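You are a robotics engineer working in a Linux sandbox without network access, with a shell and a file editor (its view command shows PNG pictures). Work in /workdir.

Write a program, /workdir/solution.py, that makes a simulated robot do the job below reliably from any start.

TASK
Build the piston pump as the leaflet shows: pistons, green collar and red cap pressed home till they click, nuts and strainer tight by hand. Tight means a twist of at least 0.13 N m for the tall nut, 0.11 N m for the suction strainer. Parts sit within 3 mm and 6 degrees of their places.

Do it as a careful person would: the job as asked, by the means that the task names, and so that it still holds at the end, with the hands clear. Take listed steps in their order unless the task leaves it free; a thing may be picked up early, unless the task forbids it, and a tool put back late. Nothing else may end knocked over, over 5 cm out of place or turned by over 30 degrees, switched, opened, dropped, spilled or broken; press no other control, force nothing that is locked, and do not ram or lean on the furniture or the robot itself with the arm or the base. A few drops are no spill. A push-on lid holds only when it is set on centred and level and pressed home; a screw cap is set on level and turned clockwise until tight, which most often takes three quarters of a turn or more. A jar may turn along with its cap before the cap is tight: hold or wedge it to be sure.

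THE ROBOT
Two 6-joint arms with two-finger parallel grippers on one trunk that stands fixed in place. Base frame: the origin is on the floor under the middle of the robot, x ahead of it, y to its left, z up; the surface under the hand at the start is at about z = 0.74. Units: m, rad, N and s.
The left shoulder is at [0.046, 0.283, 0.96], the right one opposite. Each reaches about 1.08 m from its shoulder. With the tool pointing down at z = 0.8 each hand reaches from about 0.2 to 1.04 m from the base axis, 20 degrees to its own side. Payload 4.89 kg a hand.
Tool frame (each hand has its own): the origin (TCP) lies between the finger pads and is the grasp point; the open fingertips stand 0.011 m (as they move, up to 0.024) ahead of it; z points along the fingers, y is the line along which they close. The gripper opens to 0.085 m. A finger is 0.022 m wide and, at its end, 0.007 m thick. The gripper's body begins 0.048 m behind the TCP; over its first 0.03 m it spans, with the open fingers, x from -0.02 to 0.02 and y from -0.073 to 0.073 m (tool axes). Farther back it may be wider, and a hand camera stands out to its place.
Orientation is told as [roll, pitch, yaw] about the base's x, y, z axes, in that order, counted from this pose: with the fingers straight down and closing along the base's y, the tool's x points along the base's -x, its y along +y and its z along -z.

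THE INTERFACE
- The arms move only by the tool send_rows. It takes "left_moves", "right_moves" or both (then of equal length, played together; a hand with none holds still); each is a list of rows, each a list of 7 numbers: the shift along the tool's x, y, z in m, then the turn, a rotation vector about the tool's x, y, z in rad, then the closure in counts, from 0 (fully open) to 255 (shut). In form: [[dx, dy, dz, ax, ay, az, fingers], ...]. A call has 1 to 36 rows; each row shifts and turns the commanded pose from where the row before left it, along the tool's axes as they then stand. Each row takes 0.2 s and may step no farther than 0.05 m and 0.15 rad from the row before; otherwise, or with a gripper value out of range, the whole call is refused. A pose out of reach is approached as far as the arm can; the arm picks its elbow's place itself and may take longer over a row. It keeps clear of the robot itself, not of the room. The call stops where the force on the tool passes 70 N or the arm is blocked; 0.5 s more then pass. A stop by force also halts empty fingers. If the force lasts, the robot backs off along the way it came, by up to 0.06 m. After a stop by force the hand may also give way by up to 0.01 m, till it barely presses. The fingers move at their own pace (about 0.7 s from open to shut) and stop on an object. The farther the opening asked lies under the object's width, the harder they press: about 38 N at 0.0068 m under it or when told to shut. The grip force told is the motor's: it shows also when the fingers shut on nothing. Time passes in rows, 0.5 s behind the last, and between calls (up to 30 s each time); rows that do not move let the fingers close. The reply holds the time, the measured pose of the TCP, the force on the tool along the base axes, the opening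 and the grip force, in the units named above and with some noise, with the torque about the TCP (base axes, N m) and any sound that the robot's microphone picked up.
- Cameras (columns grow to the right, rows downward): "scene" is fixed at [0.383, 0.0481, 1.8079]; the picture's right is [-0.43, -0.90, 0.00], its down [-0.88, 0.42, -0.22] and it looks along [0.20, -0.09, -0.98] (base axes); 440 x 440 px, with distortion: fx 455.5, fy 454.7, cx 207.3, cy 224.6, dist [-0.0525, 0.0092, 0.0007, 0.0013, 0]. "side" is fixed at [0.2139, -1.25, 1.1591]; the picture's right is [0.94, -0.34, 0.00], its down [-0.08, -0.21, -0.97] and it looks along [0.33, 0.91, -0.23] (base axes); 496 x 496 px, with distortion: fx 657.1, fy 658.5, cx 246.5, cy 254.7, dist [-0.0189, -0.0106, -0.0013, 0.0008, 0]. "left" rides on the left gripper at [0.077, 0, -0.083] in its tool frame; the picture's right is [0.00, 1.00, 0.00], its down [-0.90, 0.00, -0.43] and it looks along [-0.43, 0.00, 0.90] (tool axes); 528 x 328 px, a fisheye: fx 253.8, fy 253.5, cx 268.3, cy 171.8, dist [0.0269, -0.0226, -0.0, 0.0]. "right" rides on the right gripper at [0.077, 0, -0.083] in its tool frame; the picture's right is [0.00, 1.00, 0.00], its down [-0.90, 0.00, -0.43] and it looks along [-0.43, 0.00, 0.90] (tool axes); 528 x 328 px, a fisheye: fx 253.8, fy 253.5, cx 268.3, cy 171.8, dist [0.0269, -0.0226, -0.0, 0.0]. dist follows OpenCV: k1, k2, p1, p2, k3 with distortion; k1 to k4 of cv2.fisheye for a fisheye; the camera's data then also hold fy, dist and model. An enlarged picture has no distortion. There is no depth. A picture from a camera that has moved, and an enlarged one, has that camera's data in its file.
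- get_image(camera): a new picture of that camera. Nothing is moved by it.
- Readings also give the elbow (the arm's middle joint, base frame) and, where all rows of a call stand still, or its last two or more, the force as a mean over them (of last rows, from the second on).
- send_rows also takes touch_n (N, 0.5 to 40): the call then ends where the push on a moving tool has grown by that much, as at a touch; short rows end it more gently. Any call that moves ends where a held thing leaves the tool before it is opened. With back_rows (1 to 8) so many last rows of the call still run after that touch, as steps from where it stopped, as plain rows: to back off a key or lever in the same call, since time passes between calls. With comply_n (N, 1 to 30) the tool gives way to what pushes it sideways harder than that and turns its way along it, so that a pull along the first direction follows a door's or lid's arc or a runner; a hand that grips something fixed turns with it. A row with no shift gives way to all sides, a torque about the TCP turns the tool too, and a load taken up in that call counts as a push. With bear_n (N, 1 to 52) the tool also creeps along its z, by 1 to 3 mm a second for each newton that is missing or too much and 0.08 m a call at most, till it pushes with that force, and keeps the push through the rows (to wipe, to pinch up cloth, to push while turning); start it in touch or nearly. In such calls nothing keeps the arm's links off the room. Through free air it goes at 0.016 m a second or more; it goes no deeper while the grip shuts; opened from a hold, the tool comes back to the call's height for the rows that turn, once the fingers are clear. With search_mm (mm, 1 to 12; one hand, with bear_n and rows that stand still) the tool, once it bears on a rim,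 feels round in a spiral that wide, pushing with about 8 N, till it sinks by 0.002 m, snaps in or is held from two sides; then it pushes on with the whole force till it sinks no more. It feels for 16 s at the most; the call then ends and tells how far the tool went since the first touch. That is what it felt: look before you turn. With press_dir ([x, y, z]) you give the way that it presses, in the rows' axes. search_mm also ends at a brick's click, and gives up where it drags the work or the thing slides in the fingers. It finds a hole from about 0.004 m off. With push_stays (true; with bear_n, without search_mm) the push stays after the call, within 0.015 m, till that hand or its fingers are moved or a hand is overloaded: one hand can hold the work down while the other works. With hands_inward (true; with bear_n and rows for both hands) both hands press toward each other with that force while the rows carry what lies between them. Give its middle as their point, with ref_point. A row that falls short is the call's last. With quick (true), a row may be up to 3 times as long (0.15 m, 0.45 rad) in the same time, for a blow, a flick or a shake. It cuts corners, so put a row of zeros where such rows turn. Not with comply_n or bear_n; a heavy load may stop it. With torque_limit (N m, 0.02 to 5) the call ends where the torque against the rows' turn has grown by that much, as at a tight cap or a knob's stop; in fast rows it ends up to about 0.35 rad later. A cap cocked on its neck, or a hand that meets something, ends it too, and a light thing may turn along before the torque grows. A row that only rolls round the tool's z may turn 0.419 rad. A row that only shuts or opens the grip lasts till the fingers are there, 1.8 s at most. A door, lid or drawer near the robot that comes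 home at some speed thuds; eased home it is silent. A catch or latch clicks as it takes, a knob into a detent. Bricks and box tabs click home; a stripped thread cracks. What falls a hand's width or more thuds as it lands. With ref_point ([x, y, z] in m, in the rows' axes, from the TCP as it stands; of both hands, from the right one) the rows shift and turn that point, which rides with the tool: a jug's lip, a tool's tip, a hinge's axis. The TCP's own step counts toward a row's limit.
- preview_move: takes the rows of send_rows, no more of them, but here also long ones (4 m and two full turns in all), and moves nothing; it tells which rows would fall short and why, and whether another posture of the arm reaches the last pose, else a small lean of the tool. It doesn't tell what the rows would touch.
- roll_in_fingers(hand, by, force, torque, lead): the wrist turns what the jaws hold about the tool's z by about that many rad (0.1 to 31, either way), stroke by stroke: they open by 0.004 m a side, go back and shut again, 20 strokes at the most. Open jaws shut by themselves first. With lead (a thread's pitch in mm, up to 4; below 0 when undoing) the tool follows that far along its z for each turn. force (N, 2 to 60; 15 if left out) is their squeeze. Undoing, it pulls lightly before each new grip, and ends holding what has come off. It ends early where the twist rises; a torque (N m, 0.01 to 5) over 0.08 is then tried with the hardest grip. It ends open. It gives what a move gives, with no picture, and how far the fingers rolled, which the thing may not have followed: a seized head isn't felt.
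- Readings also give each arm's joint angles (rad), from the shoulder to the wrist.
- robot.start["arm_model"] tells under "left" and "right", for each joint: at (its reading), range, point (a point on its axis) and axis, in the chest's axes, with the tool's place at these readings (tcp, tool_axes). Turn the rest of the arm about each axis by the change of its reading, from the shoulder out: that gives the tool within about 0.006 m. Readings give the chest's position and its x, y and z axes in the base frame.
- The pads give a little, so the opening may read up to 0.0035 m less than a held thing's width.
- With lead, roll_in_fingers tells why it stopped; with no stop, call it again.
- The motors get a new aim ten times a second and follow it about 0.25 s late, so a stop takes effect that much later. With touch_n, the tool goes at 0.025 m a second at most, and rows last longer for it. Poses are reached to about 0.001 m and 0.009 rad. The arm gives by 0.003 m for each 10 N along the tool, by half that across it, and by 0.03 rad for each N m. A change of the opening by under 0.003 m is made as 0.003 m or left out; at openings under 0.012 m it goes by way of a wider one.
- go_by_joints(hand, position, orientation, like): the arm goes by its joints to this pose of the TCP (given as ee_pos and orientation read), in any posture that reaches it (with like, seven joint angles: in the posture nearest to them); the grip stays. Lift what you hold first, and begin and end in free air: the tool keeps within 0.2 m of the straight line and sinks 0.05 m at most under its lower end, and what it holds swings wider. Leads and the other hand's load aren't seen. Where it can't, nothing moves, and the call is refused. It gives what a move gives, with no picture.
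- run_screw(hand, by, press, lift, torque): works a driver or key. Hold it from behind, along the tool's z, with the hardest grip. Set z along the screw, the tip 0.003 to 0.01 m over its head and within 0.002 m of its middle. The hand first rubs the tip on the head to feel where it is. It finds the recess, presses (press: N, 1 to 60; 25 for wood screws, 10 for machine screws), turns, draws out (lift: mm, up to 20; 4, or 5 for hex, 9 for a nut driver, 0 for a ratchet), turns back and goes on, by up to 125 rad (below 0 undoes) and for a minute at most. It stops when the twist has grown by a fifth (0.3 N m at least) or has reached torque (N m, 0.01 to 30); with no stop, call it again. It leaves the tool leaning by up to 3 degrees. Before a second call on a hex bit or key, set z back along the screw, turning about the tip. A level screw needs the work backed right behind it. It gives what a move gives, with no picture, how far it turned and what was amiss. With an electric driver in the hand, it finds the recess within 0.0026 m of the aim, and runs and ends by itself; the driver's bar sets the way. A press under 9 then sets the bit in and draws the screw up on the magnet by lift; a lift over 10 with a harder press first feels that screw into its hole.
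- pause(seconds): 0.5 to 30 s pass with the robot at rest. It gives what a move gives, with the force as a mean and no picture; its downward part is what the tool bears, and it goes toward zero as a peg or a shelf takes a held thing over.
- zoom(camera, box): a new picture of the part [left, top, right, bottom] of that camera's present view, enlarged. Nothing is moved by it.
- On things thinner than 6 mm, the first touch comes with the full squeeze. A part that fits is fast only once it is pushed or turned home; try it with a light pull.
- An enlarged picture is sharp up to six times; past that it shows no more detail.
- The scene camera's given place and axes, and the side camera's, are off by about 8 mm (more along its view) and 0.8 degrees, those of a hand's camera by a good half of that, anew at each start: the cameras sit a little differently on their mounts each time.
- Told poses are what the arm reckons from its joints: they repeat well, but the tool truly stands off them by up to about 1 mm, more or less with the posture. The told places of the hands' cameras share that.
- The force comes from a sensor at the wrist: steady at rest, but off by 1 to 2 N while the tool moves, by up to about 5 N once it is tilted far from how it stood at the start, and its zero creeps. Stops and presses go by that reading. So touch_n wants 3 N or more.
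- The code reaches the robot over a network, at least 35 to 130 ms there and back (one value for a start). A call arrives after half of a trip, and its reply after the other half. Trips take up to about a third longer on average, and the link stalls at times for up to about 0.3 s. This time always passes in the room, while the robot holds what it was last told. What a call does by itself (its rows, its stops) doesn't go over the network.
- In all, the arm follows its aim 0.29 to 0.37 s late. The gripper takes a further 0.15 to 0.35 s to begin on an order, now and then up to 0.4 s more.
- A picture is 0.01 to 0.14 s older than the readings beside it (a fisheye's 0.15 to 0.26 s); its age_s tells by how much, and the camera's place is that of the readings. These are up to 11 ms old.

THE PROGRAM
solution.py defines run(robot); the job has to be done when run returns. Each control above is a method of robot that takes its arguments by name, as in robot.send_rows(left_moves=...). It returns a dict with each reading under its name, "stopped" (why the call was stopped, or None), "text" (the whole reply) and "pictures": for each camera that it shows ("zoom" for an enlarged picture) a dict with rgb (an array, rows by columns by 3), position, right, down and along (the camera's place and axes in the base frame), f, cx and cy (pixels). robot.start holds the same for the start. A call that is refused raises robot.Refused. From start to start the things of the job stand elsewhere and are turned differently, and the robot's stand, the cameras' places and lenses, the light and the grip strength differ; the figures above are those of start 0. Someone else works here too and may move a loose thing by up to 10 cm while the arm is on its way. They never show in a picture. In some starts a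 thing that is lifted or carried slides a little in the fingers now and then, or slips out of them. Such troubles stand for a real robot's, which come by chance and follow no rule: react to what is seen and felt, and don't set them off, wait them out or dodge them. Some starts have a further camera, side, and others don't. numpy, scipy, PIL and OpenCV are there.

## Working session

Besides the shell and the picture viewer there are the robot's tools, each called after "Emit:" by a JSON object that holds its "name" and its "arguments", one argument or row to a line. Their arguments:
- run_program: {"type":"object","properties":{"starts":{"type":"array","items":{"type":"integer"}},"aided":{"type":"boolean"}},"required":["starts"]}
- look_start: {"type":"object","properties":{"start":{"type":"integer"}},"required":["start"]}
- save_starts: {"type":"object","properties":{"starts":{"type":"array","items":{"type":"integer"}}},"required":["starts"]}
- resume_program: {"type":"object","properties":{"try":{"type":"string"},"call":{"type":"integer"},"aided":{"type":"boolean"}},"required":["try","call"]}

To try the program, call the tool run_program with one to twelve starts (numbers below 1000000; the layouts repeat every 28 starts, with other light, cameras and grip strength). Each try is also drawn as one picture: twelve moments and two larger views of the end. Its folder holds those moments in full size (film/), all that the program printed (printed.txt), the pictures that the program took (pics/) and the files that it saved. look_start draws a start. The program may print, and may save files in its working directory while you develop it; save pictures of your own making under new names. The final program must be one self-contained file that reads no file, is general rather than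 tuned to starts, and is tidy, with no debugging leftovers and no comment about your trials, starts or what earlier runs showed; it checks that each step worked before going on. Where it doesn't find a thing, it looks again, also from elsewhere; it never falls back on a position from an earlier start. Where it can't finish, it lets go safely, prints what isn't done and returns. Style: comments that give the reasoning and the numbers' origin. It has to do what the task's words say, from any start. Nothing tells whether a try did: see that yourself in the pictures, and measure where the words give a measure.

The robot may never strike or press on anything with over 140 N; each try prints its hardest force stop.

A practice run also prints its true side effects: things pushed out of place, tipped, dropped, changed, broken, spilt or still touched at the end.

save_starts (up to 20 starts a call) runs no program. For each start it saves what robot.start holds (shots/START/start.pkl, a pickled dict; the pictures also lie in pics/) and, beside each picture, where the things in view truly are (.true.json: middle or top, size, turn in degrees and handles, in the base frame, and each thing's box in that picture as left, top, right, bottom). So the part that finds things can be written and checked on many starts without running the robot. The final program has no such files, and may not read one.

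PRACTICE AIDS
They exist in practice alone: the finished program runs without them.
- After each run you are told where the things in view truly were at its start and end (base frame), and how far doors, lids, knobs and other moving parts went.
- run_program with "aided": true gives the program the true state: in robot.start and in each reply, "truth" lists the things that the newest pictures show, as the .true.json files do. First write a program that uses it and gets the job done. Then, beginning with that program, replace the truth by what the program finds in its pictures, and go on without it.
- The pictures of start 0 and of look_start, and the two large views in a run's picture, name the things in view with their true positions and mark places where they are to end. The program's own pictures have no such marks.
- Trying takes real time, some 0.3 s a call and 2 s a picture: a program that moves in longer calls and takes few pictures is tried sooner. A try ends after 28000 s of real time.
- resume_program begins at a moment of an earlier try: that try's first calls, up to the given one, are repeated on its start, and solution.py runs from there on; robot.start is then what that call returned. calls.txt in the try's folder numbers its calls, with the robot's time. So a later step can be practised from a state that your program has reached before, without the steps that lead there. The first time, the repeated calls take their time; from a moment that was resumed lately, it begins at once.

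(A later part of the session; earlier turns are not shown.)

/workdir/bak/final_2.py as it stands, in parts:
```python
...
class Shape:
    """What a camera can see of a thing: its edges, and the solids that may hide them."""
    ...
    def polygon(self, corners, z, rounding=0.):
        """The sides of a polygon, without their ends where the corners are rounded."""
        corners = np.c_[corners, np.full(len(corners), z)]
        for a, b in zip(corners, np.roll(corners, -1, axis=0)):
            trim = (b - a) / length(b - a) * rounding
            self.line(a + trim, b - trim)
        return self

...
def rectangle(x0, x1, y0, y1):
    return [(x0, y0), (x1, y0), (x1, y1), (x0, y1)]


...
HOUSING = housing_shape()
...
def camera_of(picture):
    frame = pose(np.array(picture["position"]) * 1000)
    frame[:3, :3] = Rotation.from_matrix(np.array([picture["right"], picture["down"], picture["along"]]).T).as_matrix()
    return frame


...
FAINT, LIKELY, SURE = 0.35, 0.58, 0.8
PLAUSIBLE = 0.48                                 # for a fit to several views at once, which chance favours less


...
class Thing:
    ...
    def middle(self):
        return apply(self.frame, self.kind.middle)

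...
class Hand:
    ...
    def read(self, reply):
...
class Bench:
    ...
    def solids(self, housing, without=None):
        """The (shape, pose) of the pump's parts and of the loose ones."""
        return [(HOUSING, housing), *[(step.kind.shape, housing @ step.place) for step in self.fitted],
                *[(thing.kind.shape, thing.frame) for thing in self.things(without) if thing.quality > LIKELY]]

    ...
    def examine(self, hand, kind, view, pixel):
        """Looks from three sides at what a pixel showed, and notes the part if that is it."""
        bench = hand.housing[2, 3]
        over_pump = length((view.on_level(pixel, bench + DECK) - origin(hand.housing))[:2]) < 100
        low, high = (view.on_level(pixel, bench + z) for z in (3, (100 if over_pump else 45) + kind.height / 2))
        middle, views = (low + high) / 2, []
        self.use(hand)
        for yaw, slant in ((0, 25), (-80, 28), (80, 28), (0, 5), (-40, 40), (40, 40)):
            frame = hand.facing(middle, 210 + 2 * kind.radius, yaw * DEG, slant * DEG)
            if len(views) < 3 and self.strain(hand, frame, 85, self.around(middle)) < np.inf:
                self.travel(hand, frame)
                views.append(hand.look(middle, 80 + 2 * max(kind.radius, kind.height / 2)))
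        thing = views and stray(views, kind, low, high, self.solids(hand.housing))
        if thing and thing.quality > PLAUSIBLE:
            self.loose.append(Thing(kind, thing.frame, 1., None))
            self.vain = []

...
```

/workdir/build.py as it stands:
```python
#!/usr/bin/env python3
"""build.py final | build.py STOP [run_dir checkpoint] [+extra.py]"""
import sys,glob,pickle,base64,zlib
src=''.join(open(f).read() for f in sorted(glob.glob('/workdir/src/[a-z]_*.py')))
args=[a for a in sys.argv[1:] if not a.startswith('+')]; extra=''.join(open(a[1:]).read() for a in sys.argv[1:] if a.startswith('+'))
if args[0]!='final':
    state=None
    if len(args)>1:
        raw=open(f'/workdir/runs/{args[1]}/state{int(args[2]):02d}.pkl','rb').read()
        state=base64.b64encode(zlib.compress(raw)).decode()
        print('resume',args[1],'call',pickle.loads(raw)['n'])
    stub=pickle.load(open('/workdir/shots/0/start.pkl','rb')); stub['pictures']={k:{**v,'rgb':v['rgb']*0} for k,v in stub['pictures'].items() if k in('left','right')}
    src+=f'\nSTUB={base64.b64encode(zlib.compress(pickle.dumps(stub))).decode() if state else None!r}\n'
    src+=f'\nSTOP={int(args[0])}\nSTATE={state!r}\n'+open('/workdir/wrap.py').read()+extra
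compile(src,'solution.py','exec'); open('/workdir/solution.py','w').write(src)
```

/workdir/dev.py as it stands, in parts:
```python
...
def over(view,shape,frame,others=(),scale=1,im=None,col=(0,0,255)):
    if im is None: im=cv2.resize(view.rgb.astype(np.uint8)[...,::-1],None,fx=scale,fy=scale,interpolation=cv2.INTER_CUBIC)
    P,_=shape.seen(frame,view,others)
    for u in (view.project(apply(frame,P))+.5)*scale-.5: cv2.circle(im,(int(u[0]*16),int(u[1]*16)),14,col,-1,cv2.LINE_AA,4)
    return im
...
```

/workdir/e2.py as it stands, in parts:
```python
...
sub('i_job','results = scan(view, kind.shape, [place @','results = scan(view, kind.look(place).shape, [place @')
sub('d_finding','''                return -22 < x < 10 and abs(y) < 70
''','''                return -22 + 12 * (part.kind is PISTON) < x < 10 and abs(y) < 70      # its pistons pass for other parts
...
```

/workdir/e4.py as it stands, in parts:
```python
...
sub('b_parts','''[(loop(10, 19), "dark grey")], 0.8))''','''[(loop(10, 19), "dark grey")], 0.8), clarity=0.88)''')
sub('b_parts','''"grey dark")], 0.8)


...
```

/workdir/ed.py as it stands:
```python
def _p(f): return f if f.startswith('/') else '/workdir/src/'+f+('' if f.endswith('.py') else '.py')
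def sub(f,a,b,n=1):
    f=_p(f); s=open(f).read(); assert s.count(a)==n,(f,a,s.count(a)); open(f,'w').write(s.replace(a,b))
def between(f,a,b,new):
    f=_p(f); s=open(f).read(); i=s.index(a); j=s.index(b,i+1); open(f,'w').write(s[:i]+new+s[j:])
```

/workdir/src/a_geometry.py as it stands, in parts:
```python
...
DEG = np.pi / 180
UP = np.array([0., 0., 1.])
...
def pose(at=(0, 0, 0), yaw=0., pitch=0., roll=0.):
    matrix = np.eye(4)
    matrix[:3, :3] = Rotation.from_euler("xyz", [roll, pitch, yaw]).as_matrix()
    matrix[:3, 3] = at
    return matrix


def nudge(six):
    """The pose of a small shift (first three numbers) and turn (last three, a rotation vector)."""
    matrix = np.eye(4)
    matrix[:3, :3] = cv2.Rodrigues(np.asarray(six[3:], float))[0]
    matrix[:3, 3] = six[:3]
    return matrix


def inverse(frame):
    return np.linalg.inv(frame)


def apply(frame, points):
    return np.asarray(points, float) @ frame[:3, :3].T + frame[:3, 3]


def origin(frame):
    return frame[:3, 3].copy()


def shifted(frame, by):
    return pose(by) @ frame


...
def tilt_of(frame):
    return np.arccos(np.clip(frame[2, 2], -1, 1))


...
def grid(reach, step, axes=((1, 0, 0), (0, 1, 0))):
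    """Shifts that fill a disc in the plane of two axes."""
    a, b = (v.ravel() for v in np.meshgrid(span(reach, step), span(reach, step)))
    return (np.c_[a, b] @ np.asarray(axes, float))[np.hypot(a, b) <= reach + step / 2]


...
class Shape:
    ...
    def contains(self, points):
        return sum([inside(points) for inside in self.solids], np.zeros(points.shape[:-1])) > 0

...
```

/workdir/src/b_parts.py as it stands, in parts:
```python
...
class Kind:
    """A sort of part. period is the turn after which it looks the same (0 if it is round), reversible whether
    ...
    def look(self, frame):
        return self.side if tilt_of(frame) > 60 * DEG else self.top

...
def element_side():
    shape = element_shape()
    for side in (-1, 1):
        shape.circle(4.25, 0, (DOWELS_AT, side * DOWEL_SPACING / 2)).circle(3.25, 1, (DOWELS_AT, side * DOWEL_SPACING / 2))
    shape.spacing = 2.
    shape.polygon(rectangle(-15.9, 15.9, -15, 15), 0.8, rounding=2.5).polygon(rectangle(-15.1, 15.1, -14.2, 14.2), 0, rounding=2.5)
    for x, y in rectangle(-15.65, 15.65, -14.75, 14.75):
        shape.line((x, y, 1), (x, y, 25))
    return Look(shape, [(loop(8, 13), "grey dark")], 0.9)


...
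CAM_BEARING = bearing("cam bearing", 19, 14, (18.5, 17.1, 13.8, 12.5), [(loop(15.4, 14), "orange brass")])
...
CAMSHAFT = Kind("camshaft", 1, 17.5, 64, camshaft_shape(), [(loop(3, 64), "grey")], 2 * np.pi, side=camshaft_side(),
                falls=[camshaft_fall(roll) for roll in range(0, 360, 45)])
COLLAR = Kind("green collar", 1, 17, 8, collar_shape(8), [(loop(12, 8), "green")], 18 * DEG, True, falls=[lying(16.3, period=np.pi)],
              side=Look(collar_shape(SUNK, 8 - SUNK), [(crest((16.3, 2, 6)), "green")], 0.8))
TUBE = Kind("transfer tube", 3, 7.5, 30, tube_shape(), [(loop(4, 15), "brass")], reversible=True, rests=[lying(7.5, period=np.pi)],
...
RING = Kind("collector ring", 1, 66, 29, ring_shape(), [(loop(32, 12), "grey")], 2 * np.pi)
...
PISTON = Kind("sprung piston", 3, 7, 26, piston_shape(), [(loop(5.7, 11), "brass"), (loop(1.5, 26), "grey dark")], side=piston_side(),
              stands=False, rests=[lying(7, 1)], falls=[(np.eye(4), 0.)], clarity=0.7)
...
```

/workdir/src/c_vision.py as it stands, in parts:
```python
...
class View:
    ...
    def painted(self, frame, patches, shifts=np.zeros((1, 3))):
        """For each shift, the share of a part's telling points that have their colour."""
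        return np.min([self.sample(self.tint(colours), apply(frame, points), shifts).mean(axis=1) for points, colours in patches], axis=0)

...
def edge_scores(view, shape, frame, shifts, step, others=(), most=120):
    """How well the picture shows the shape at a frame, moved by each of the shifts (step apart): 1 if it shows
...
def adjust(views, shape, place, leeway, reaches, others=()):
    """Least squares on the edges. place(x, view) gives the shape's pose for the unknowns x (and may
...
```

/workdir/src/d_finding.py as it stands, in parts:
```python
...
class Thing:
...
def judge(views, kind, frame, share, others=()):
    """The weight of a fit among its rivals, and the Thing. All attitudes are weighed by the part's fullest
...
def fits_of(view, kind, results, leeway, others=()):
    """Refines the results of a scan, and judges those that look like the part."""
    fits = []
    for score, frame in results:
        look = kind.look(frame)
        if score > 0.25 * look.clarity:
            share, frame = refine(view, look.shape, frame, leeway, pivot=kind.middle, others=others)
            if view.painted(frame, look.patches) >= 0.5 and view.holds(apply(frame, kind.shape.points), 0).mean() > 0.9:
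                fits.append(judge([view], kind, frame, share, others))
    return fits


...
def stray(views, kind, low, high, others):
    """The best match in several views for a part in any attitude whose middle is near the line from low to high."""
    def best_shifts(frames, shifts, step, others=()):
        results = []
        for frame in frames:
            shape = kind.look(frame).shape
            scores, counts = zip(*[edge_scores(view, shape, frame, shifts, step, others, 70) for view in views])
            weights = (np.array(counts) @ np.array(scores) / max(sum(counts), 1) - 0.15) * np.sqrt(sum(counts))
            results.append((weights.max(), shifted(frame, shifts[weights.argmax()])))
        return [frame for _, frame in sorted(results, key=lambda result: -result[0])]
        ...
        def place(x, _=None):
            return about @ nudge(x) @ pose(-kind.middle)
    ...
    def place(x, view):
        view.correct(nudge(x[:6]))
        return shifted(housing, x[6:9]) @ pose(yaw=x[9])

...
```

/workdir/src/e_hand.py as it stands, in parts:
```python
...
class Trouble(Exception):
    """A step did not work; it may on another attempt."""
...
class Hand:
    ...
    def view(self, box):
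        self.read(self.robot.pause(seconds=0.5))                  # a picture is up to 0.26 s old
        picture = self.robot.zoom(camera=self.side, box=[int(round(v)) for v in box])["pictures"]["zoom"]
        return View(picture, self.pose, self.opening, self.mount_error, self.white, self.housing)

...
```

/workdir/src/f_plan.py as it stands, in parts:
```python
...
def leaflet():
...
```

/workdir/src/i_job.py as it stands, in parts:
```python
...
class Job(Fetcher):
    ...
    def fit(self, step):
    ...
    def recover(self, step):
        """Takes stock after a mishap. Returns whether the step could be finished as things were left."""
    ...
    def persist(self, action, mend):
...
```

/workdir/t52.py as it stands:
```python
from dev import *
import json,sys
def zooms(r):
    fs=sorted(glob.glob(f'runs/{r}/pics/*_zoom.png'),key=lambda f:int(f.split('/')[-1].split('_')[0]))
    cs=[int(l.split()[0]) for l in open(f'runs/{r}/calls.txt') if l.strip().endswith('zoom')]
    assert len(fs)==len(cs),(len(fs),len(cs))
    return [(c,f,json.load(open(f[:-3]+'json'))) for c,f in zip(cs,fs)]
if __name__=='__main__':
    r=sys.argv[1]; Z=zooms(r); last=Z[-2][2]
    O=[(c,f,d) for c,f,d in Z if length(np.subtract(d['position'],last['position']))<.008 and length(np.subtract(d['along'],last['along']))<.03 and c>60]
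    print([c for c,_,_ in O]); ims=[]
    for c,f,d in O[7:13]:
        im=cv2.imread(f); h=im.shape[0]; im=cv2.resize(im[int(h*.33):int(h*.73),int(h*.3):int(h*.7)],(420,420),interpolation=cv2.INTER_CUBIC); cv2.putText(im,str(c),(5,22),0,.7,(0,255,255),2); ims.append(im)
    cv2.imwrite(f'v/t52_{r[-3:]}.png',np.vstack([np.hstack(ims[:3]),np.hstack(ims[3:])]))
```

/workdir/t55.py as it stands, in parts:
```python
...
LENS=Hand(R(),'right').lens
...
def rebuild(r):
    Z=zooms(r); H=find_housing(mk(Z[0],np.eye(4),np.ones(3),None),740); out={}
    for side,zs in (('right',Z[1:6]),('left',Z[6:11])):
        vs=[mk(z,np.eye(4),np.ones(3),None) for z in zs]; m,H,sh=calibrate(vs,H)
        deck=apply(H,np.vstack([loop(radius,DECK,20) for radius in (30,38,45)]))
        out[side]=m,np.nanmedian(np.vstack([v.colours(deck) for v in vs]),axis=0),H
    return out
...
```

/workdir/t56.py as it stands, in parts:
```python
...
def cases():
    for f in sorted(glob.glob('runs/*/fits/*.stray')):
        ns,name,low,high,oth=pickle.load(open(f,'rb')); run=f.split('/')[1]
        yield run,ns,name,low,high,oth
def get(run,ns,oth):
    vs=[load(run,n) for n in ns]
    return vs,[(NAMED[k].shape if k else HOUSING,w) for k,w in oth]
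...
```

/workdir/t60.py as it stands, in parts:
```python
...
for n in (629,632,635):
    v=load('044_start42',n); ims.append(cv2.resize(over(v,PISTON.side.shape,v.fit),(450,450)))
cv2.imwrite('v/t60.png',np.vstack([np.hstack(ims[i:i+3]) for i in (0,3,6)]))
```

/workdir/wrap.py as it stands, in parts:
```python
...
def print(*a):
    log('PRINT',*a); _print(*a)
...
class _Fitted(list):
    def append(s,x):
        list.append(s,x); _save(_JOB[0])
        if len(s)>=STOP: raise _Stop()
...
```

```bash
cd /workdir && python3 - <<'E'
from ed import *
sub('b_parts','"grey dark")], 0.9)\n    return Kind(name','"grey dark")], 0.8)\n    return Kind(name')
sub('b_parts','"green")], 0.8))','"green")], 0.62))')
E
cat > t62.py <<'E'
from t56 import *
for run,ns,name,low,high,oth in cases():
    if (run,ns[0])==('044_start42',629):
        vs,oth=get(run,ns,oth); H=vs[0].housing; print(low-origin(H),high-origin(H))
        res=[]
        for yaw in range(0,360,10):
            for dip in (-8,0,8):
                f=pose(origin(H)+(50,28,40),yaw*DEG,(90+dip)*DEG)@pose(-PISTON.middle); sh=np.vstack([grid(12,1)+UP*z for z in (-2,0,2)])
                sc=sum(edge_scores(v,PISTON.side.shape,f,sh,1.2,oth)[0] for v in vs)/3
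                res.append((sc.max(),yaw,dip,shifted(f,sh[sc.argmax()])))
        res.sort(key=lambda r:-r[0]); ims=[]
        for sc,yaw,dip,f in res[:8]:
            about=f@pose(PISTON.middle); place=lambda x,_=None: about@nudge(x)@pose(-PISTON.middle)
            x,share=adjust(vs,PISTON.side.shape,place,[2,2,2,.2,.2,0],(7,6,5,4,3,2,2),oth); w,t=judge(vs,PISTON,place(x),share,oth)
            buried=np.mean(sum(shape.contains(apply(inverse(where)@place(x),.7*PISTON.shape.points+.3*PISTON.middle)) for shape,where in oth)>0)
            print(round(sc,2),yaw,dip,round(w,2),round(t.quality,2),round(share,2),t.middle-origin(H),buried,[round(float(v.painted(t.frame,PISTON.side.patches[:1])[0]),2) for v in vs])
            ims.append(np.hstack([cv2.resize(over(v,PISTON.side.shape,t.frame,oth),(450,450)) for v in vs]))
        t=stray(vs,PISTON,low,high,oth); print(judge(vs,PISTON,t.frame,0,oth)[0])
        cv2.imwrite('v/t62.png',ims[0])
E
python3 t62.py
```

```text
[59.1  32.22  3.  ] [ 19.13  23.74 113.  ]
0.33 160 8 1.8 0.51 0.35 [43.14 38.01 38.14] 0.0 [0.0, 0.0, 0.0]
0.31 160 0 0.98 0.46 0.32 [44.17 37.84 38.32] 0.02666666666666667 [0.0, 0.0, 0.0]
0.31 340 -8 0.64 0.41 0.28 [59.29 33.1  37.75] 0.14666666666666667 [0.0, 0.0, 0.0]
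0.31 70 8 3.65 0.78 0.61 [51.35 29.09 39.78] 0.0 [0.85, 0.86, 0.98]
0.31 70 0 3.65 0.78 0.6 [51.36 29.16 39.81] 0.0 [0.85, 0.85, 0.97]
0.29 340 0 0.2 0.38 0.26 [57.68 33.25 38.33] 0.0033333333333333335 [0.0, 0.0, 0.0]
0.29 160 -8 1.15 0.45 0.3 [43.14 38.2  40.27] 0.0 [0.0, 0.0, 0.0]
0.29 170 8 2.12 0.49 0.3 [44.17 35.94 38.4 ] 0.0 [0.0, 0.0, 0.0]
2.0837194467864846
```

```bash
cd /workdir && python3 - <<'E'
from ed import *
sub('d_finding','''            shape = kind.look(frame).shape
            scores, counts = zip(*[edge_scores(view, shape, frame, shifts, step, others, 70) for view in views])
            weights = (np.array(counts) @ np.array(scores) / max(sum(counts), 1) - 0.15) * np.sqrt(sum(counts))
''','''            look = kind.look(frame)
            scores, counts = zip(*[edge_scores(view, look.shape, frame, shifts, step, others, 70) for view in views])
            # Its colour speaks for a pose but is not asked for, since that side of the part may be hidden.
            paint = 0.7 + 0.3 * np.mean([view.painted(frame, look.patches[:1], shifts) for view in views], axis=0)
            weights = (np.array(counts) @ np.array(scores) / max(sum(counts), 1) * paint - 0.12) * np.sqrt(sum(counts))
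''')
E
cat > t63.py <<'E'
from t56 import *
todo=[]
for run,ns,name,low,high,oth in cases():
    line=[l for l in open(f'runs/{run}/log.txt') if f'STRAY@{ns}' in l][0]; q=float(line.split(' q ')[1].split()[0]) if ' q ' in line else 0
    if NAMED[name] is RING or q<(.36 if NAMED[name] in(COLLAR,CAMSHAFT) else .33) or (run=='041_start36' and ns[0]>430): continue
    todo.append((run,ns,name,low,high,oth,q))
for run,ns,name,low,high,oth,q in todo[int(sys.argv[1])::2]:
    vs,oth=get(run,ns,oth); t0=time.time(); t=stray(vs,NAMED[name],low,high,oth)
    print(run,ns[0],name,q,'->',t and (round(float(t.quality),2),t.middle-origin(vs[0].housing),round(tilt_of(t.frame)/DEG),paint(vs,t)),round(time.time()-t0),flush=True)
E
export OMP_NUM_THREADS=1 OPENBLAS_NUM_THREADS=1; (python3 t63.py 0 > o0.txt 2>&1 & python3 t63.py 1 > o1.txt 2>&1; wait); sort o0.txt o1.txt | sed 's/array//'
```

```text
028_start30 1612 green collar 0.81 -> (0.81, ([-90.72, 225.55,  30.27]), 1, [1.0, 1.0, 1.0]) 6
028_start30 1863 cam bearing 0.71 -> (0.73, ([-32.34, 239.33,  18.11]), 89, [1.0, 1.0, 1.0]) 11
028_start30 577 camshaft 0.82 -> (0.72, ([100.03,  34.93,  15.5 ]), 78, [1.0, 1.0, 1.0]) 39
029_start58 596 tall nut 0.7 -> (0.7, ([  22.72, -242.1 ,   24.56]), 89, [1.0, 1.0, 1.0]) 12
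034_start81 315 cam bearing 0.89 -> (0.89, ([-14.72, 390.72,   7.11]), 0, [1.0, 1.0, 1.0]) 9
034_start81 455 green collar 0.5 -> (0.34, ([ 25.7 ,  37.31, 102.05]), 91, [0.0, 0.0, 0.0]) 7
034_start81 514 green collar 0.37 -> (0.39, ([-14.13,  54.16,  47.23]), 72, [0.0, 0.0, 0.0]) 7
034_start81 544 green collar 0.45 -> (0.33, ([-68.57, -28.23,  67.42]), 90, [0.0, 0.0, 0.0]) 8
035_start51 231 sprung piston 0.38 -> (0.38, ([ -2.8 ,  47.24, 110.54]), 143, [0.0, 0.0, 0.0]) 9
035_start51 275 sprung piston 0.42 -> (0.42, ([-56.89, -21.28,  87.87]), 176, [0.0, 0.0, 0.0]) 9
035_start51 284 sprung piston 0.35 -> (0.42, ([27.61,  8.65, 49.15]), 177, [0.0, 0.84, 0.0]) 9
035_start51 311 sprung piston 0.34 -> (0.35, ([-7.21,  1.86, 28.13]), 161, [0.0, 0.0, 0.0]) 8
035_start51 413 sprung piston 0.38 -> (0.42, ([27.46,  9.18, 48.43]), 178, [0.0, 0.72, 0.0]) 9
035_start51 425 sprung piston 0.36 -> (0.36, ([  7.14,  54.45, 113.14]), 145, [0.0, 0.0, 0.0]) 10
035_start51 434 sprung piston 0.33 -> (0.33, ([-22.11,  -7.5 ,  73.92]), 163, [0.0, 0.0, 0.0]) 9
035_start51 543 sprung piston 0.38 -> (0.38, ([  3.99, -59.04, 115.37]), 159, [0.0, 0.0, 0.0]) 9
035_start51 561 sprung piston 0.36 -> (0.24, ([-54.79,  16.62,  81.99]), 161, [0.0, 0.0, 0.0]) 8
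035_start51 579 sprung piston 0.37 -> (0.39, ([27.43,  9.34, 48.51]), 178, [0.0, 0.72, 0.0]) 8
035_start51 591 sprung piston 0.35 -> (0.35, ([  6.57,  54.41, 113.05]), 146, [0.0, 0.0, 0.0]) 9
036_start35 227 sprung piston 0.51 -> (0.81, ([ 87.54, 268.33,  12.79]), 1, [0.75, 0.67, 0.68]) 9
036_start35 250 sprung piston 0.43 -> (0.43, ([-10.55,  56.01, 107.02]), 165, [0.0, 0.0, 0.0]) 8
036_start35 259 sprung piston 0.35 -> (0.31, ([ 34.55,  33.26, 100.72]), 87, [0.0, 0.62, 0.0]) 8
036_start35 303 sprung piston 0.35 -> None 8
036_start35 371 sprung piston 0.6 -> (0.78, ([ 87.44, 267.9 ,  12.54]), 0, [0.75, 0.69, 0.73]) 9
036_start35 392 sprung piston 0.57 -> (0.77, ([ 87.52, 268.04,  12.22]), 0, [0.75, 0.68, 0.7]) 9
036_start35 406 sprung piston 0.35 -> (0.26, ([-22.67,  -7.03,  83.06]), 55, [0.0, 0.0, 0.0]) 8
036_start35 415 sprung piston 0.42 -> (0.42, ([-10.57,  55.89, 107.3 ]), 164, [0.0, 0.0, 0.0]) 8
036_start35 424 sprung piston 0.47 -> (0.47, ([35.04, 31.2 , 96.85]), 91, [0.0, 0.54, 0.0]) 9
036_start35 468 sprung piston 0.33 -> (0.3, ([-7.44,  1.53, 28.96]), 160, [0.0, 0.0, 0.0]) 8
036_start35 531 sprung piston 0.62 -> (0.78, ([ 87.4 , 268.09,  12.51]), 1, [0.75, 0.62, 0.75]) 9
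040_start36 383 green collar 0.83 -> (0.83, ([22.83, 26.67, 47.71]), 36, [0.97, 0.83, 1.0]) 7
041_start36 378 green collar 0.39 -> (0.37, ([ 1.14, 31.58, 97.05]), 70, [0.3, 0.0, 0.0]) 7
041_start36 387 green collar 0.38 -> (0.26, ([-21.18,  -1.36,  93.72]), 57, [0.01, 0.0, 0.0]) 7
041_start36 408 green collar 0.37 -> (0.21, ([-37.63,  33.72,  44.87]), 73, [0.0, 0.0, 0.0]) 7
041_start36 417 green collar 0.83 -> (0.77, ([22.92, 26.62, 47.56]), 36, [1.0, 0.75, 1.0]) 7
043_start36 365 green collar 0.77 -> (0.68, ([-45.45,  -3.74,  50.85]), 86, [0.78, 1.0, 0.9]) 7
043_start36 391 green collar 0.91 -> (0.91, ([-62.91,  11.71,  38.38]), 0, [1.0, 1.0, 0.75]) 6
043_start36 463 transfer tube 0.99 -> (0.99, ([41.96, 35.4 , 41.4 ]), 89, [0.67, 0.67, 0.58]) 9
044_start42 195 pump element 0.67 -> (0.67, ([-144.67,  -85.9 ,   12.34]), 1, [1.0, 1.0, 1.0]) 68
044_start42 300 sprung piston 0.84 -> (0.84, ([-6.6 , -1.48, 29.78]), 162, [0.0, 0.0, 0.0]) 7
044_start42 327 sprung piston 0.95 -> (0.95, ([-5.38, -1.01, 28.03]), 164, [0.0, 0.0, 0.0]) 7
044_start42 351 sprung piston 0.52 -> (0.52, ([ 0.96, -3.8 , 38.82]), 78, [0.0, 0.0, 0.06]) 8
044_start42 393 sprung piston 0.63 -> (0.63, ([-8.68, -0.19, 30.93]), 147, [0.0, 0.0, 0.0]) 8
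044_start42 421 sprung piston 0.56 -> (0.56, ([-7.05, -3.5 , 33.37]), 162, [0.0, 0.0, 0.0]) 8
044_start42 442 sprung piston 0.33 -> (0.33, ([29.74,  0.96, 56.8 ]), 164, [0.0, 0.0, 0.0]) 7
044_start42 451 sprung piston 0.33 -> (0.33, ([-62.3 , -12.44, 106.27]), 126, [0.0, 0.0, 0.0]) 8
044_start42 510 sprung piston 0.35 -> (0.35, ([-263.71,  273.83,   41.82]), 101, [0.0, 0.0, 0.0]) 8
044_start42 519 sprung piston 0.45 -> (0.45, ([-236.87,  188.04,    5.12]), 98, [0.0, 0.0, 0.0]) 8
044_start42 629 sprung piston 0.5 -> (0.84, ([50.36, 29.41, 40.27]), 103, [0.61, 0.81, 0.58]) 8
044_start42 651 sprung piston 0.35 -> (0.35, ([-22.56, -10.85,  77.1 ]), 161, [0.0, 0.0, 0.0]) 9
044_start42 660 sprung piston 0.33 -> (0.33, ([ -9.45,  46.11, 113.  ]), 126, [0.0, 0.0, 0.0]) 8
044_start42 94 main bearing 0.74 -> (0.73, ([-2.52, 19.98, 40.35]), 1, [1.0, 1.0, 1.0]) 9
044_start43 451 suction strainer 0.79 -> (0.79, ([225.01,  -1.91,  17.09]), 91, [1.0, 1.0, 1.0]) 13
```

```bash
cd /workdir && python3 - <<'E'
from ed import *
sub('d_finding','PLAUSIBLE = 0.48                                 # for a fit to several views at once, which chance favours less\n','')
sub('g_cell','thing.quality > PLAUSIBLE','thing.quality > LIKELY')
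E
cat > t64.py <<'E'
from t55 import *
import importlib
old={}; exec(open('bak/final_2.py').read(),old)
for r in sys.argv[1:]:
    C=rebuild(r); Z=[z for z in zooms(r) if z[0]<80][12:20]; res=[]
    for ns in (globals(),old):
        found=[]; t0=time.time()
        for z in Z:
            side='left' if z[2]['position'][1]*1000>C['right'][2][1,3]+30 else 'right'
            c,f,d=z; d=dict(d,rgb=cv2.imread(f)[...,::-1]); v=ns['View'](d,camera_of(d)@inverse(LENS),85,*C[side])
            pump=apply(v.housing,np.vstack([*[Shape(6.).polygon(rectangle(-a,a,-a,a),z).points for a,z in ((91,7.3),(80,16))],HOUSING.points]))
            found+=[t for t in ns['things_in'](v,[k for k in ns['KINDS'] if k is not ns['PISTON']],[pump],False) if t.quality>LIKELY]
        res.append((sorted((t.kind.name,round(float(t.quality),2),*np.round(t.middle[:2]).tolist()) for t in ns['distinct'](found)),round(time.time()-t0)))
    print(r,len(res[0][0]),len(res[1][0]),res[0][1],res[1][1],'new',[a for a in res[0][0] if a not in res[1][0]],'old',[a for a in res[1][0] if a not in res[0][0]],flush=True)
E
export OMP_NUM_THREADS=1 OPENBLAS_NUM_THREADS=1; (python3 t64.py 057_start504 057_start533 057_start562 057_start591 057_start621 > o0.txt 2>&1 & python3 t64.py 057_start650 057_start679 057_start709 057_start739 057_start834 > o1.txt 2>&1; wait); cat o0.txt o1.txt; ./build.py 9
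```

```text
057_start504 18 18 11 11 new [] old []
057_start533 18 18 13 12 new [] old []
057_start562 18 18 15 15 new [] old []
057_start591 18 18 15 15 new [] old []
057_start621 18 18 13 13 new [] old []
057_start650 19 19 15 15 new [] old []
057_start679 19 19 9 9 new [] old []
057_start709 18 18 9 9 new [] old []
057_start739 17 17 17 16 new [] old []
057_start834 18 18 19 18 new [] old []
```

Emit:
{"name": "run_program", "arguments": {
  "starts": [533]
}}

```text
start 533: the program ran to its end; ended at 670 s after 359 calls; force stops 0; side effects: none; picture: runs/058_start533/film.png
truly, at the start (base frame, m): main bearing middle [0.695, 0.162, 0.746], turned 71.0 degrees; camshaft middle [0.805, -0.311, 0.772], turned 68.0 degrees; cam bearing middle [0.502, -0.212, 0.747], turned -150.0 degrees; pump element middle [0.475, -0.111, 0.753], turned 168.0 degrees; transfer tube middle [0.422, -0.323, 0.755], turned -142.0 degrees; pump element middle [0.625, 0.026, 0.753], turned 175.0 degrees; transfer tube middle [0.533, -0.484, 0.755], turned 64.0 degrees; pump element middle [0.65, -0.041, 0.753], turned -159.0 degrees; transfer tube middle [0.748, -0.417, 0.755], turned -136.0 degrees; collector ring middle [0.561, -0.648, 0.755], turned 115.0 degrees; sprung piston middle [0.735, 0.066, 0.758], turned -90.0 degrees; tall nut middle [0.673, -0.411, 0.762], turned -107.0 degrees; sprung piston middle [0.735, 0.02, 0.758], turned -90.0 degrees; tall nut middle [0.629, -0.425, 0.762], turned -119.0 degrees; sprung piston middle [0.735, -0.026, 0.758], turned -90.0 degrees; tall nut middle [0.685, -0.469, 0.762], turned -94.0 degrees
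truly, at the end (base frame, m): main bearing middle [0.635, -0.215, 0.773], turned 40.0 degrees; camshaft middle [0.635, -0.217, 0.789], turned -89.0 degrees; cam bearing middle [0.635, -0.217, 0.788], turned -151.0 degrees; pump element middle [0.609, -0.26, 0.787], turned 53.0 degrees; transfer tube middle [0.422, -0.323, 0.755], turned -142.0 degrees; pump element middle [0.609, -0.171, 0.787], turned -43.0 degrees; transfer tube middle [0.533, -0.484, 0.755], turned 64.0 degrees; pump element middle [0.686, -0.215, 0.787], turned 169.0 degrees; transfer tube middle [0.748, -0.417, 0.755], turned -136.0 degrees; collector ring middle [0.561, -0.648, 0.755], turned 115.0 degrees; sprung piston middle [0.616, -0.247, 0.788], turned 150.0 degrees; tall nut middle [0.673, -0.411, 0.762], turned -107.0 degrees; sprung piston middle [0.617, -0.184, 0.788], turned 30.0 degrees; tall nut middle [0.629, -0.425, 0.762], turned -119.0 degrees; sprung piston middle [0.671, -0.215, 0.788], turned -90.0 degrees; tall nut middle [0.685, -0.469, 0.762], turned -94.0 degrees
Attempt 1: the sprung piston is not in the fingers as it should be.
fitted 9 calls 359 real 1024
```

```bash
cd /workdir && grep -n "PRINT\|checkpoint\|STRAY\|arrivals" runs/058_start533/log.txt | cut -c1-200; cat > x_533.py <<'E'

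def _build(j):
    real=j.hands[0].robot.r.start
    for h in j.hands: h.read(real); h.aim=h.pose; h.arrivals=0; h.clear=None; h.load=None; h.closure=255 if h.opening<45 else 0
    j.active=min(j.hands,key=lambda h:abs(h.pose[1,3]+212)); j.loose=[t for t in j.loose if t.kind is not CAM_BEARING]
    step=leaflet()[8]; first=[1]
    def action():
        if first: first.pop(); raise Trouble('slipped')
        j.fit(step)
    j.persist(action,lambda:j.recover(step)); j.fitted.append(step)
Job.build=_build
CAP_S=900
E
./build.py 9 058_start533 8 +x_533.py
```

```text
79:==== checkpoint 0 call 66 real 189s
110:==== checkpoint 1 call 88 real 224s
148:==== checkpoint 2 call 116 real 269s
186:==== checkpoint 3 call 144 real 320s
224:==== checkpoint 4 call 172 real 416s
259:==== checkpoint 5 call 199 real 509s
284:PRINT Attempt 1: the sprung piston is not in the fingers as it should be.
308:   arrivals@235 vs 206 [array([382., 328.])]
318:   STRAY@[238, 241, 244] sprung piston 18s q 1.01 middle [18.  94.3 10.8] tilt 141
358:==== checkpoint 6 call 275 real 799s
394:==== checkpoint 7 call 303 real 866s
432:==== checkpoint 8 call 331 real 932s
470:==== checkpoint 9 call 359 real 1024s
resume 058_start533 call 331
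```

Emit:
{"name": "resume_program", "arguments": {
  "try": "057_start533",
  "call": 317
}}

```text
start 533: the program ran to its end; ended at 780 s after 67 calls; force stops 0; side effects: none; picture: runs/059_start533/film.png
truly, at the start (base frame, m): main bearing middle [0.695, 0.162, 0.746], turned 71.0 degrees; camshaft middle [0.805, -0.311, 0.772], turned 68.0 degrees; cam bearing middle [0.502, -0.212, 0.747], turned -150.0 degrees; pump element middle [0.475, -0.111, 0.753], turned 168.0 degrees; transfer tube middle [0.422, -0.323, 0.755], turned -142.0 degrees; pump element middle [0.625, 0.026, 0.753], turned 175.0 degrees; transfer tube middle [0.533, -0.484, 0.755], turned 64.0 degrees; pump element middle [0.65, -0.041, 0.753], turned -159.0 degrees; transfer tube middle [0.748, -0.417, 0.755], turned -136.0 degrees; collector ring middle [0.561, -0.648, 0.755], turned 115.0 degrees; sprung piston middle [0.735, 0.066, 0.758], turned -90.0 degrees; tall nut middle [0.673, -0.411, 0.762], turned -107.0 degrees; sprung piston middle [0.735, 0.02, 0.758], turned -90.0 degrees; tall nut middle [0.629, -0.425, 0.762], turned -119.0 degrees; sprung piston middle [0.735, -0.026, 0.758], turned -90.0 degrees; tall nut middle [0.685, -0.469, 0.762], turned -94.0 degrees
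truly, at the end (base frame, m): main bearing middle [0.635, -0.215, 0.773], turned 69.0 degrees; camshaft middle [0.635, -0.217, 0.789], turned -90.0 degrees; cam bearing middle [0.53, -0.416, 0.759], turned 102.0 degrees; pump element middle [0.609, -0.26, 0.787], turned 53.0 degrees; transfer tube middle [0.422, -0.323, 0.755], turned -142.0 degrees; pump element middle [0.609, -0.171, 0.787], turned -39.0 degrees; transfer tube middle [0.533, -0.484, 0.755], turned 64.0 degrees; pump element middle [0.686, -0.215, 0.787], turned 163.0 degrees; transfer tube middle [0.748, -0.417, 0.755], turned -136.0 degrees; collector ring middle [0.561, -0.648, 0.755], turned 115.0 degrees; sprung piston middle [0.617, -0.247, 0.788], turned 150.0 degrees; tall nut middle [0.673, -0.411, 0.762], turned -107.0 degrees; sprung piston middle [0.617, -0.184, 0.788], turned 30.0 degrees; tall nut middle [0.629, -0.425, 0.762], turned -119.0 degrees; sprung piston middle [0.671, -0.215, 0.788], turned -90.0 degrees; tall nut middle [0.685, -0.469, 0.762], turned -94.0 degrees
Attempt 1: slipped.
TIME CAP
fitted 8 calls 399 real 901
```

```bash
cd /workdir; uptime; grep -v "^[0-9]* \(pause\|zoom\)" runs/059_start533/log.txt | cut -c1-190 | grep -v "^[0-9]" ; ls -l --time-style=full-iso runs/059_start533/fits/*.pkl | awk '{print $7,$9}' | cut -c1-8,38- | tr '\n' ' '
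```

```text
 00:15:02 up 20:58,  0 users,  load average: 0.36, 0.28, 0.27
==== checkpoint 8 resumed
PRINT Attempt 1: slipped.
   housing moved [-0.27 -0.49 -0.06]
   <on_its_guide> None
   <survey> (array([-75.,   2.]), [])
   <survey> (array([0, 0]), [])
   arrivals@341 vs 310 [array([262., 320.]), array([121.,  42.])]
   STRAY@[344, 347, 350] cam bearing 18s q 0.33 middle [-5.5 -1.2 60.9] tilt 71
   STRAY@[353, 356, 359] cam bearing 19s q 0.19 middle [-155.5  -85.2   18.5] tilt 90
   <survey> (array([-110,   80]), [])
   arrivals@362 vs 51 [array([189., 413.]), array([188., 488.]), array([110., 401.]), array([ 20., 242.])]
   STRAY@[365, 368, 371] cam bearing 21s q 0.20 middle [-66.5  20.8 109. ] tilt 71
   STRAY@[374, 377, 380] cam bearing 23s q 0.26 middle [ 0.4 24.4 90. ] tilt 71
   STRAY@[383, 386, 389] cam bearing 23s q 0.23 middle [-56.1 -31.7  44. ] tilt 71
   <survey> (array([-110, -170]), [('cam bearing', np.float64(0.58), array([-106., -196.,   19.]), 90)])
   fit@395 cam bearing q 0.84 in housing [-113.1 -202.    19.     0.    90.   -12.1] tilt 90
   arrivals@392 vs 57 [array([443., 488.])]
   <plan> ('cam bearing', 'right', array([ 12.21, -28.  ,  -0.  ]), array([-214.49, -325.33,   14.  ,  179.91,   -0.  , -180.  ]))
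   fit@398 cam bearing q 0.85 in housing [-112.7 -202.2   19.     0.    90.   -12.1] tilt 90
   <plan> ('cam bearing', 'right', array([ 12.19, -28.  ,   0.  ]), array([-214.49, -325.33,   14.  ,  179.91,   -0.  , -180.  ]))
PRINT TIME CAP
00:09:39fits/0335.pkl 00:09:46fits/0338.pkl 00:09:51fits/0341.pkl 00:09:58fits/0344.pkl 00:10:04fits/0347.pkl 00:10:17fits/0350.pkl 00:11:02fits/0353.pkl 00:11:10fits/0356.pkl 00:11:19fits/0359.pkl 00:12:04fits/0362.pkl 00:12:09fits/0365.pkl 00:12:16fits/0368.pkl 00:12:25fits/0371.pkl 00:12:59fits/0374.pkl 00:13:04fits/0377.pkl 00:13:08fits/0380.pkl 00:13:44fits/0383.pkl 00:13:47fits/0386.pkl 00:13:51fits/0389.pkl 00:14:25fits/0392.pkl 00:14:29fits/0395.pkl 00:14:32fits/0398.pkl 
```

```bash
cd /workdir && for r in runs/057_start* runs/046_start* runs/045_start*; do echo $r $(stat -c %y $r/solution.py | cut -c12-19) $(ls -tr $r/pics/* | head -1 | xargs stat -c %y | cut -c12-19) $(ls -tr $r/pics/* | tail -1 | xargs stat -c %y | cut -c12-19) $(stat -c %y $r/printed.txt | cut -c12-19) $(wc -l < $r/calls.txt); done; sed -i 's/    step=leaflet()\[8\]; first=\[1\]/    step=leaflet()[8]; first=[]; j.survey((-110,-170),[CAM_BEARING])/; s/CAP_S=900/CAP_S=420/' x_533.py; ./build.py 9 058_start533 8 +x_533.py
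```

```text
runs/057_start504 22:43:31 00:00:00 00:00:00 23:14:56 800
runs/057_start533 22:44:24 00:00:00 00:00:00 23:01:47 570
runs/057_start562 22:43:33 00:00:00 00:00:00 23:15:06 798
runs/057_start591 22:42:40 00:00:00 00:00:00 23:12:32 766
runs/057_start621 22:42:41 00:00:00 00:00:00 23:15:32 837
runs/057_start650 22:43:31 00:00:00 00:00:00 23:11:41 764
runs/057_start679 22:43:30 00:00:00 00:00:00 23:13:14 758
runs/057_start709 22:42:41 00:00:00 00:00:00 23:12:44 760
runs/057_start739 22:44:21 00:00:00 00:00:00 23:14:58 812
runs/057_start834 22:42:41 00:00:00 00:00:00 23:14:21 796
runs/046_start101 21:19:15 00:00:00 00:00:00 21:45:03 750
runs/046_start104 21:19:16 00:00:00 00:00:00 21:45:41 788
runs/046_start110 21:18:34 00:00:00 00:00:00 21:46:13 794
runs/046_start200 21:18:36 00:00:00 00:00:00 21:46:20 816
runs/046_start301 21:18:33 00:00:00 00:00:00 21:45:37 796
runs/046_start402 21:18:35 00:00:00 00:00:00 21:45:14 775
runs/045_start100 20:35:15 00:00:00 00:00:00 21:16:10 835
runs/045_start120 20:35:15 00:00:00 00:00:00 21:12:41 750
runs/045_start126 20:35:14 00:00:00 00:00:00 21:12:58 759
runs/045_start127 20:35:15 00:00:00 00:00:00 21:15:53 776
resume 058_start533 call 331
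```

Emit:
{"name": "resume_program", "arguments": {
  "try": "057_start533",
  "call": 317
}}

```text
start 533: the program ran to its end; ended at 661 s after 59 calls; force stops 0; side effects: none; picture: runs/060_start533/film.png
truly, at the start (base frame, m): main bearing middle [0.695, 0.162, 0.746], turned 71.0 degrees; camshaft middle [0.805, -0.311, 0.772], turned 68.0 degrees; cam bearing middle [0.502, -0.212, 0.747], turned -150.0 degrees; pump element middle [0.475, -0.111, 0.753], turned 168.0 degrees; transfer tube middle [0.422, -0.323, 0.755], turned -142.0 degrees; pump element middle [0.625, 0.026, 0.753], turned 175.0 degrees; transfer tube middle [0.533, -0.484, 0.755], turned 64.0 degrees; pump element middle [0.65, -0.041, 0.753], turned -159.0 degrees; transfer tube middle [0.748, -0.417, 0.755], turned -136.0 degrees; collector ring middle [0.561, -0.648, 0.755], turned 115.0 degrees; sprung piston middle [0.735, 0.066, 0.758], turned -90.0 degrees; tall nut middle [0.673, -0.411, 0.762], turned -107.0 degrees; sprung piston middle [0.735, 0.02, 0.758], turned -90.0 degrees; tall nut middle [0.629, -0.425, 0.762], turned -119.0 degrees; sprung piston middle [0.735, -0.026, 0.758], turned -90.0 degrees; tall nut middle [0.685, -0.469, 0.762], turned -94.0 degrees
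truly, at the end (base frame, m): main bearing middle [0.635, -0.215, 0.773], turned 69.0 degrees; camshaft middle [0.635, -0.217, 0.789], turned -90.0 degrees; cam bearing middle [0.634, -0.217, 0.788], turned -34.0 degrees; pump element middle [0.609, -0.26, 0.787], turned 49.0 degrees; transfer tube middle [0.422, -0.323, 0.755], turned -142.0 degrees; pump element middle [0.609, -0.171, 0.787], turned -40.0 degrees; transfer tube middle [0.533, -0.484, 0.755], turned 64.0 degrees; pump element middle [0.686, -0.215, 0.787], turned 169.0 degrees; transfer tube middle [0.748, -0.417, 0.755], turned -136.0 degrees; collector ring middle [0.561, -0.648, 0.755], turned 115.0 degrees; sprung piston middle [0.617, -0.247, 0.788], turned 150.0 degrees; tall nut middle [0.673, -0.411, 0.762], turned -107.0 degrees; sprung piston middle [0.617, -0.184, 0.788], turned 30.0 degrees; tall nut middle [0.629, -0.425, 0.762], turned -119.0 degrees; sprung piston middle [0.671, -0.215, 0.788], turned -90.0 degrees; tall nut middle [0.685, -0.469, 0.762], turned -94.0 degrees
Attempt 1: the cam bearing is not in the fingers as it should be.
fitted 9 calls 390 real 141
```

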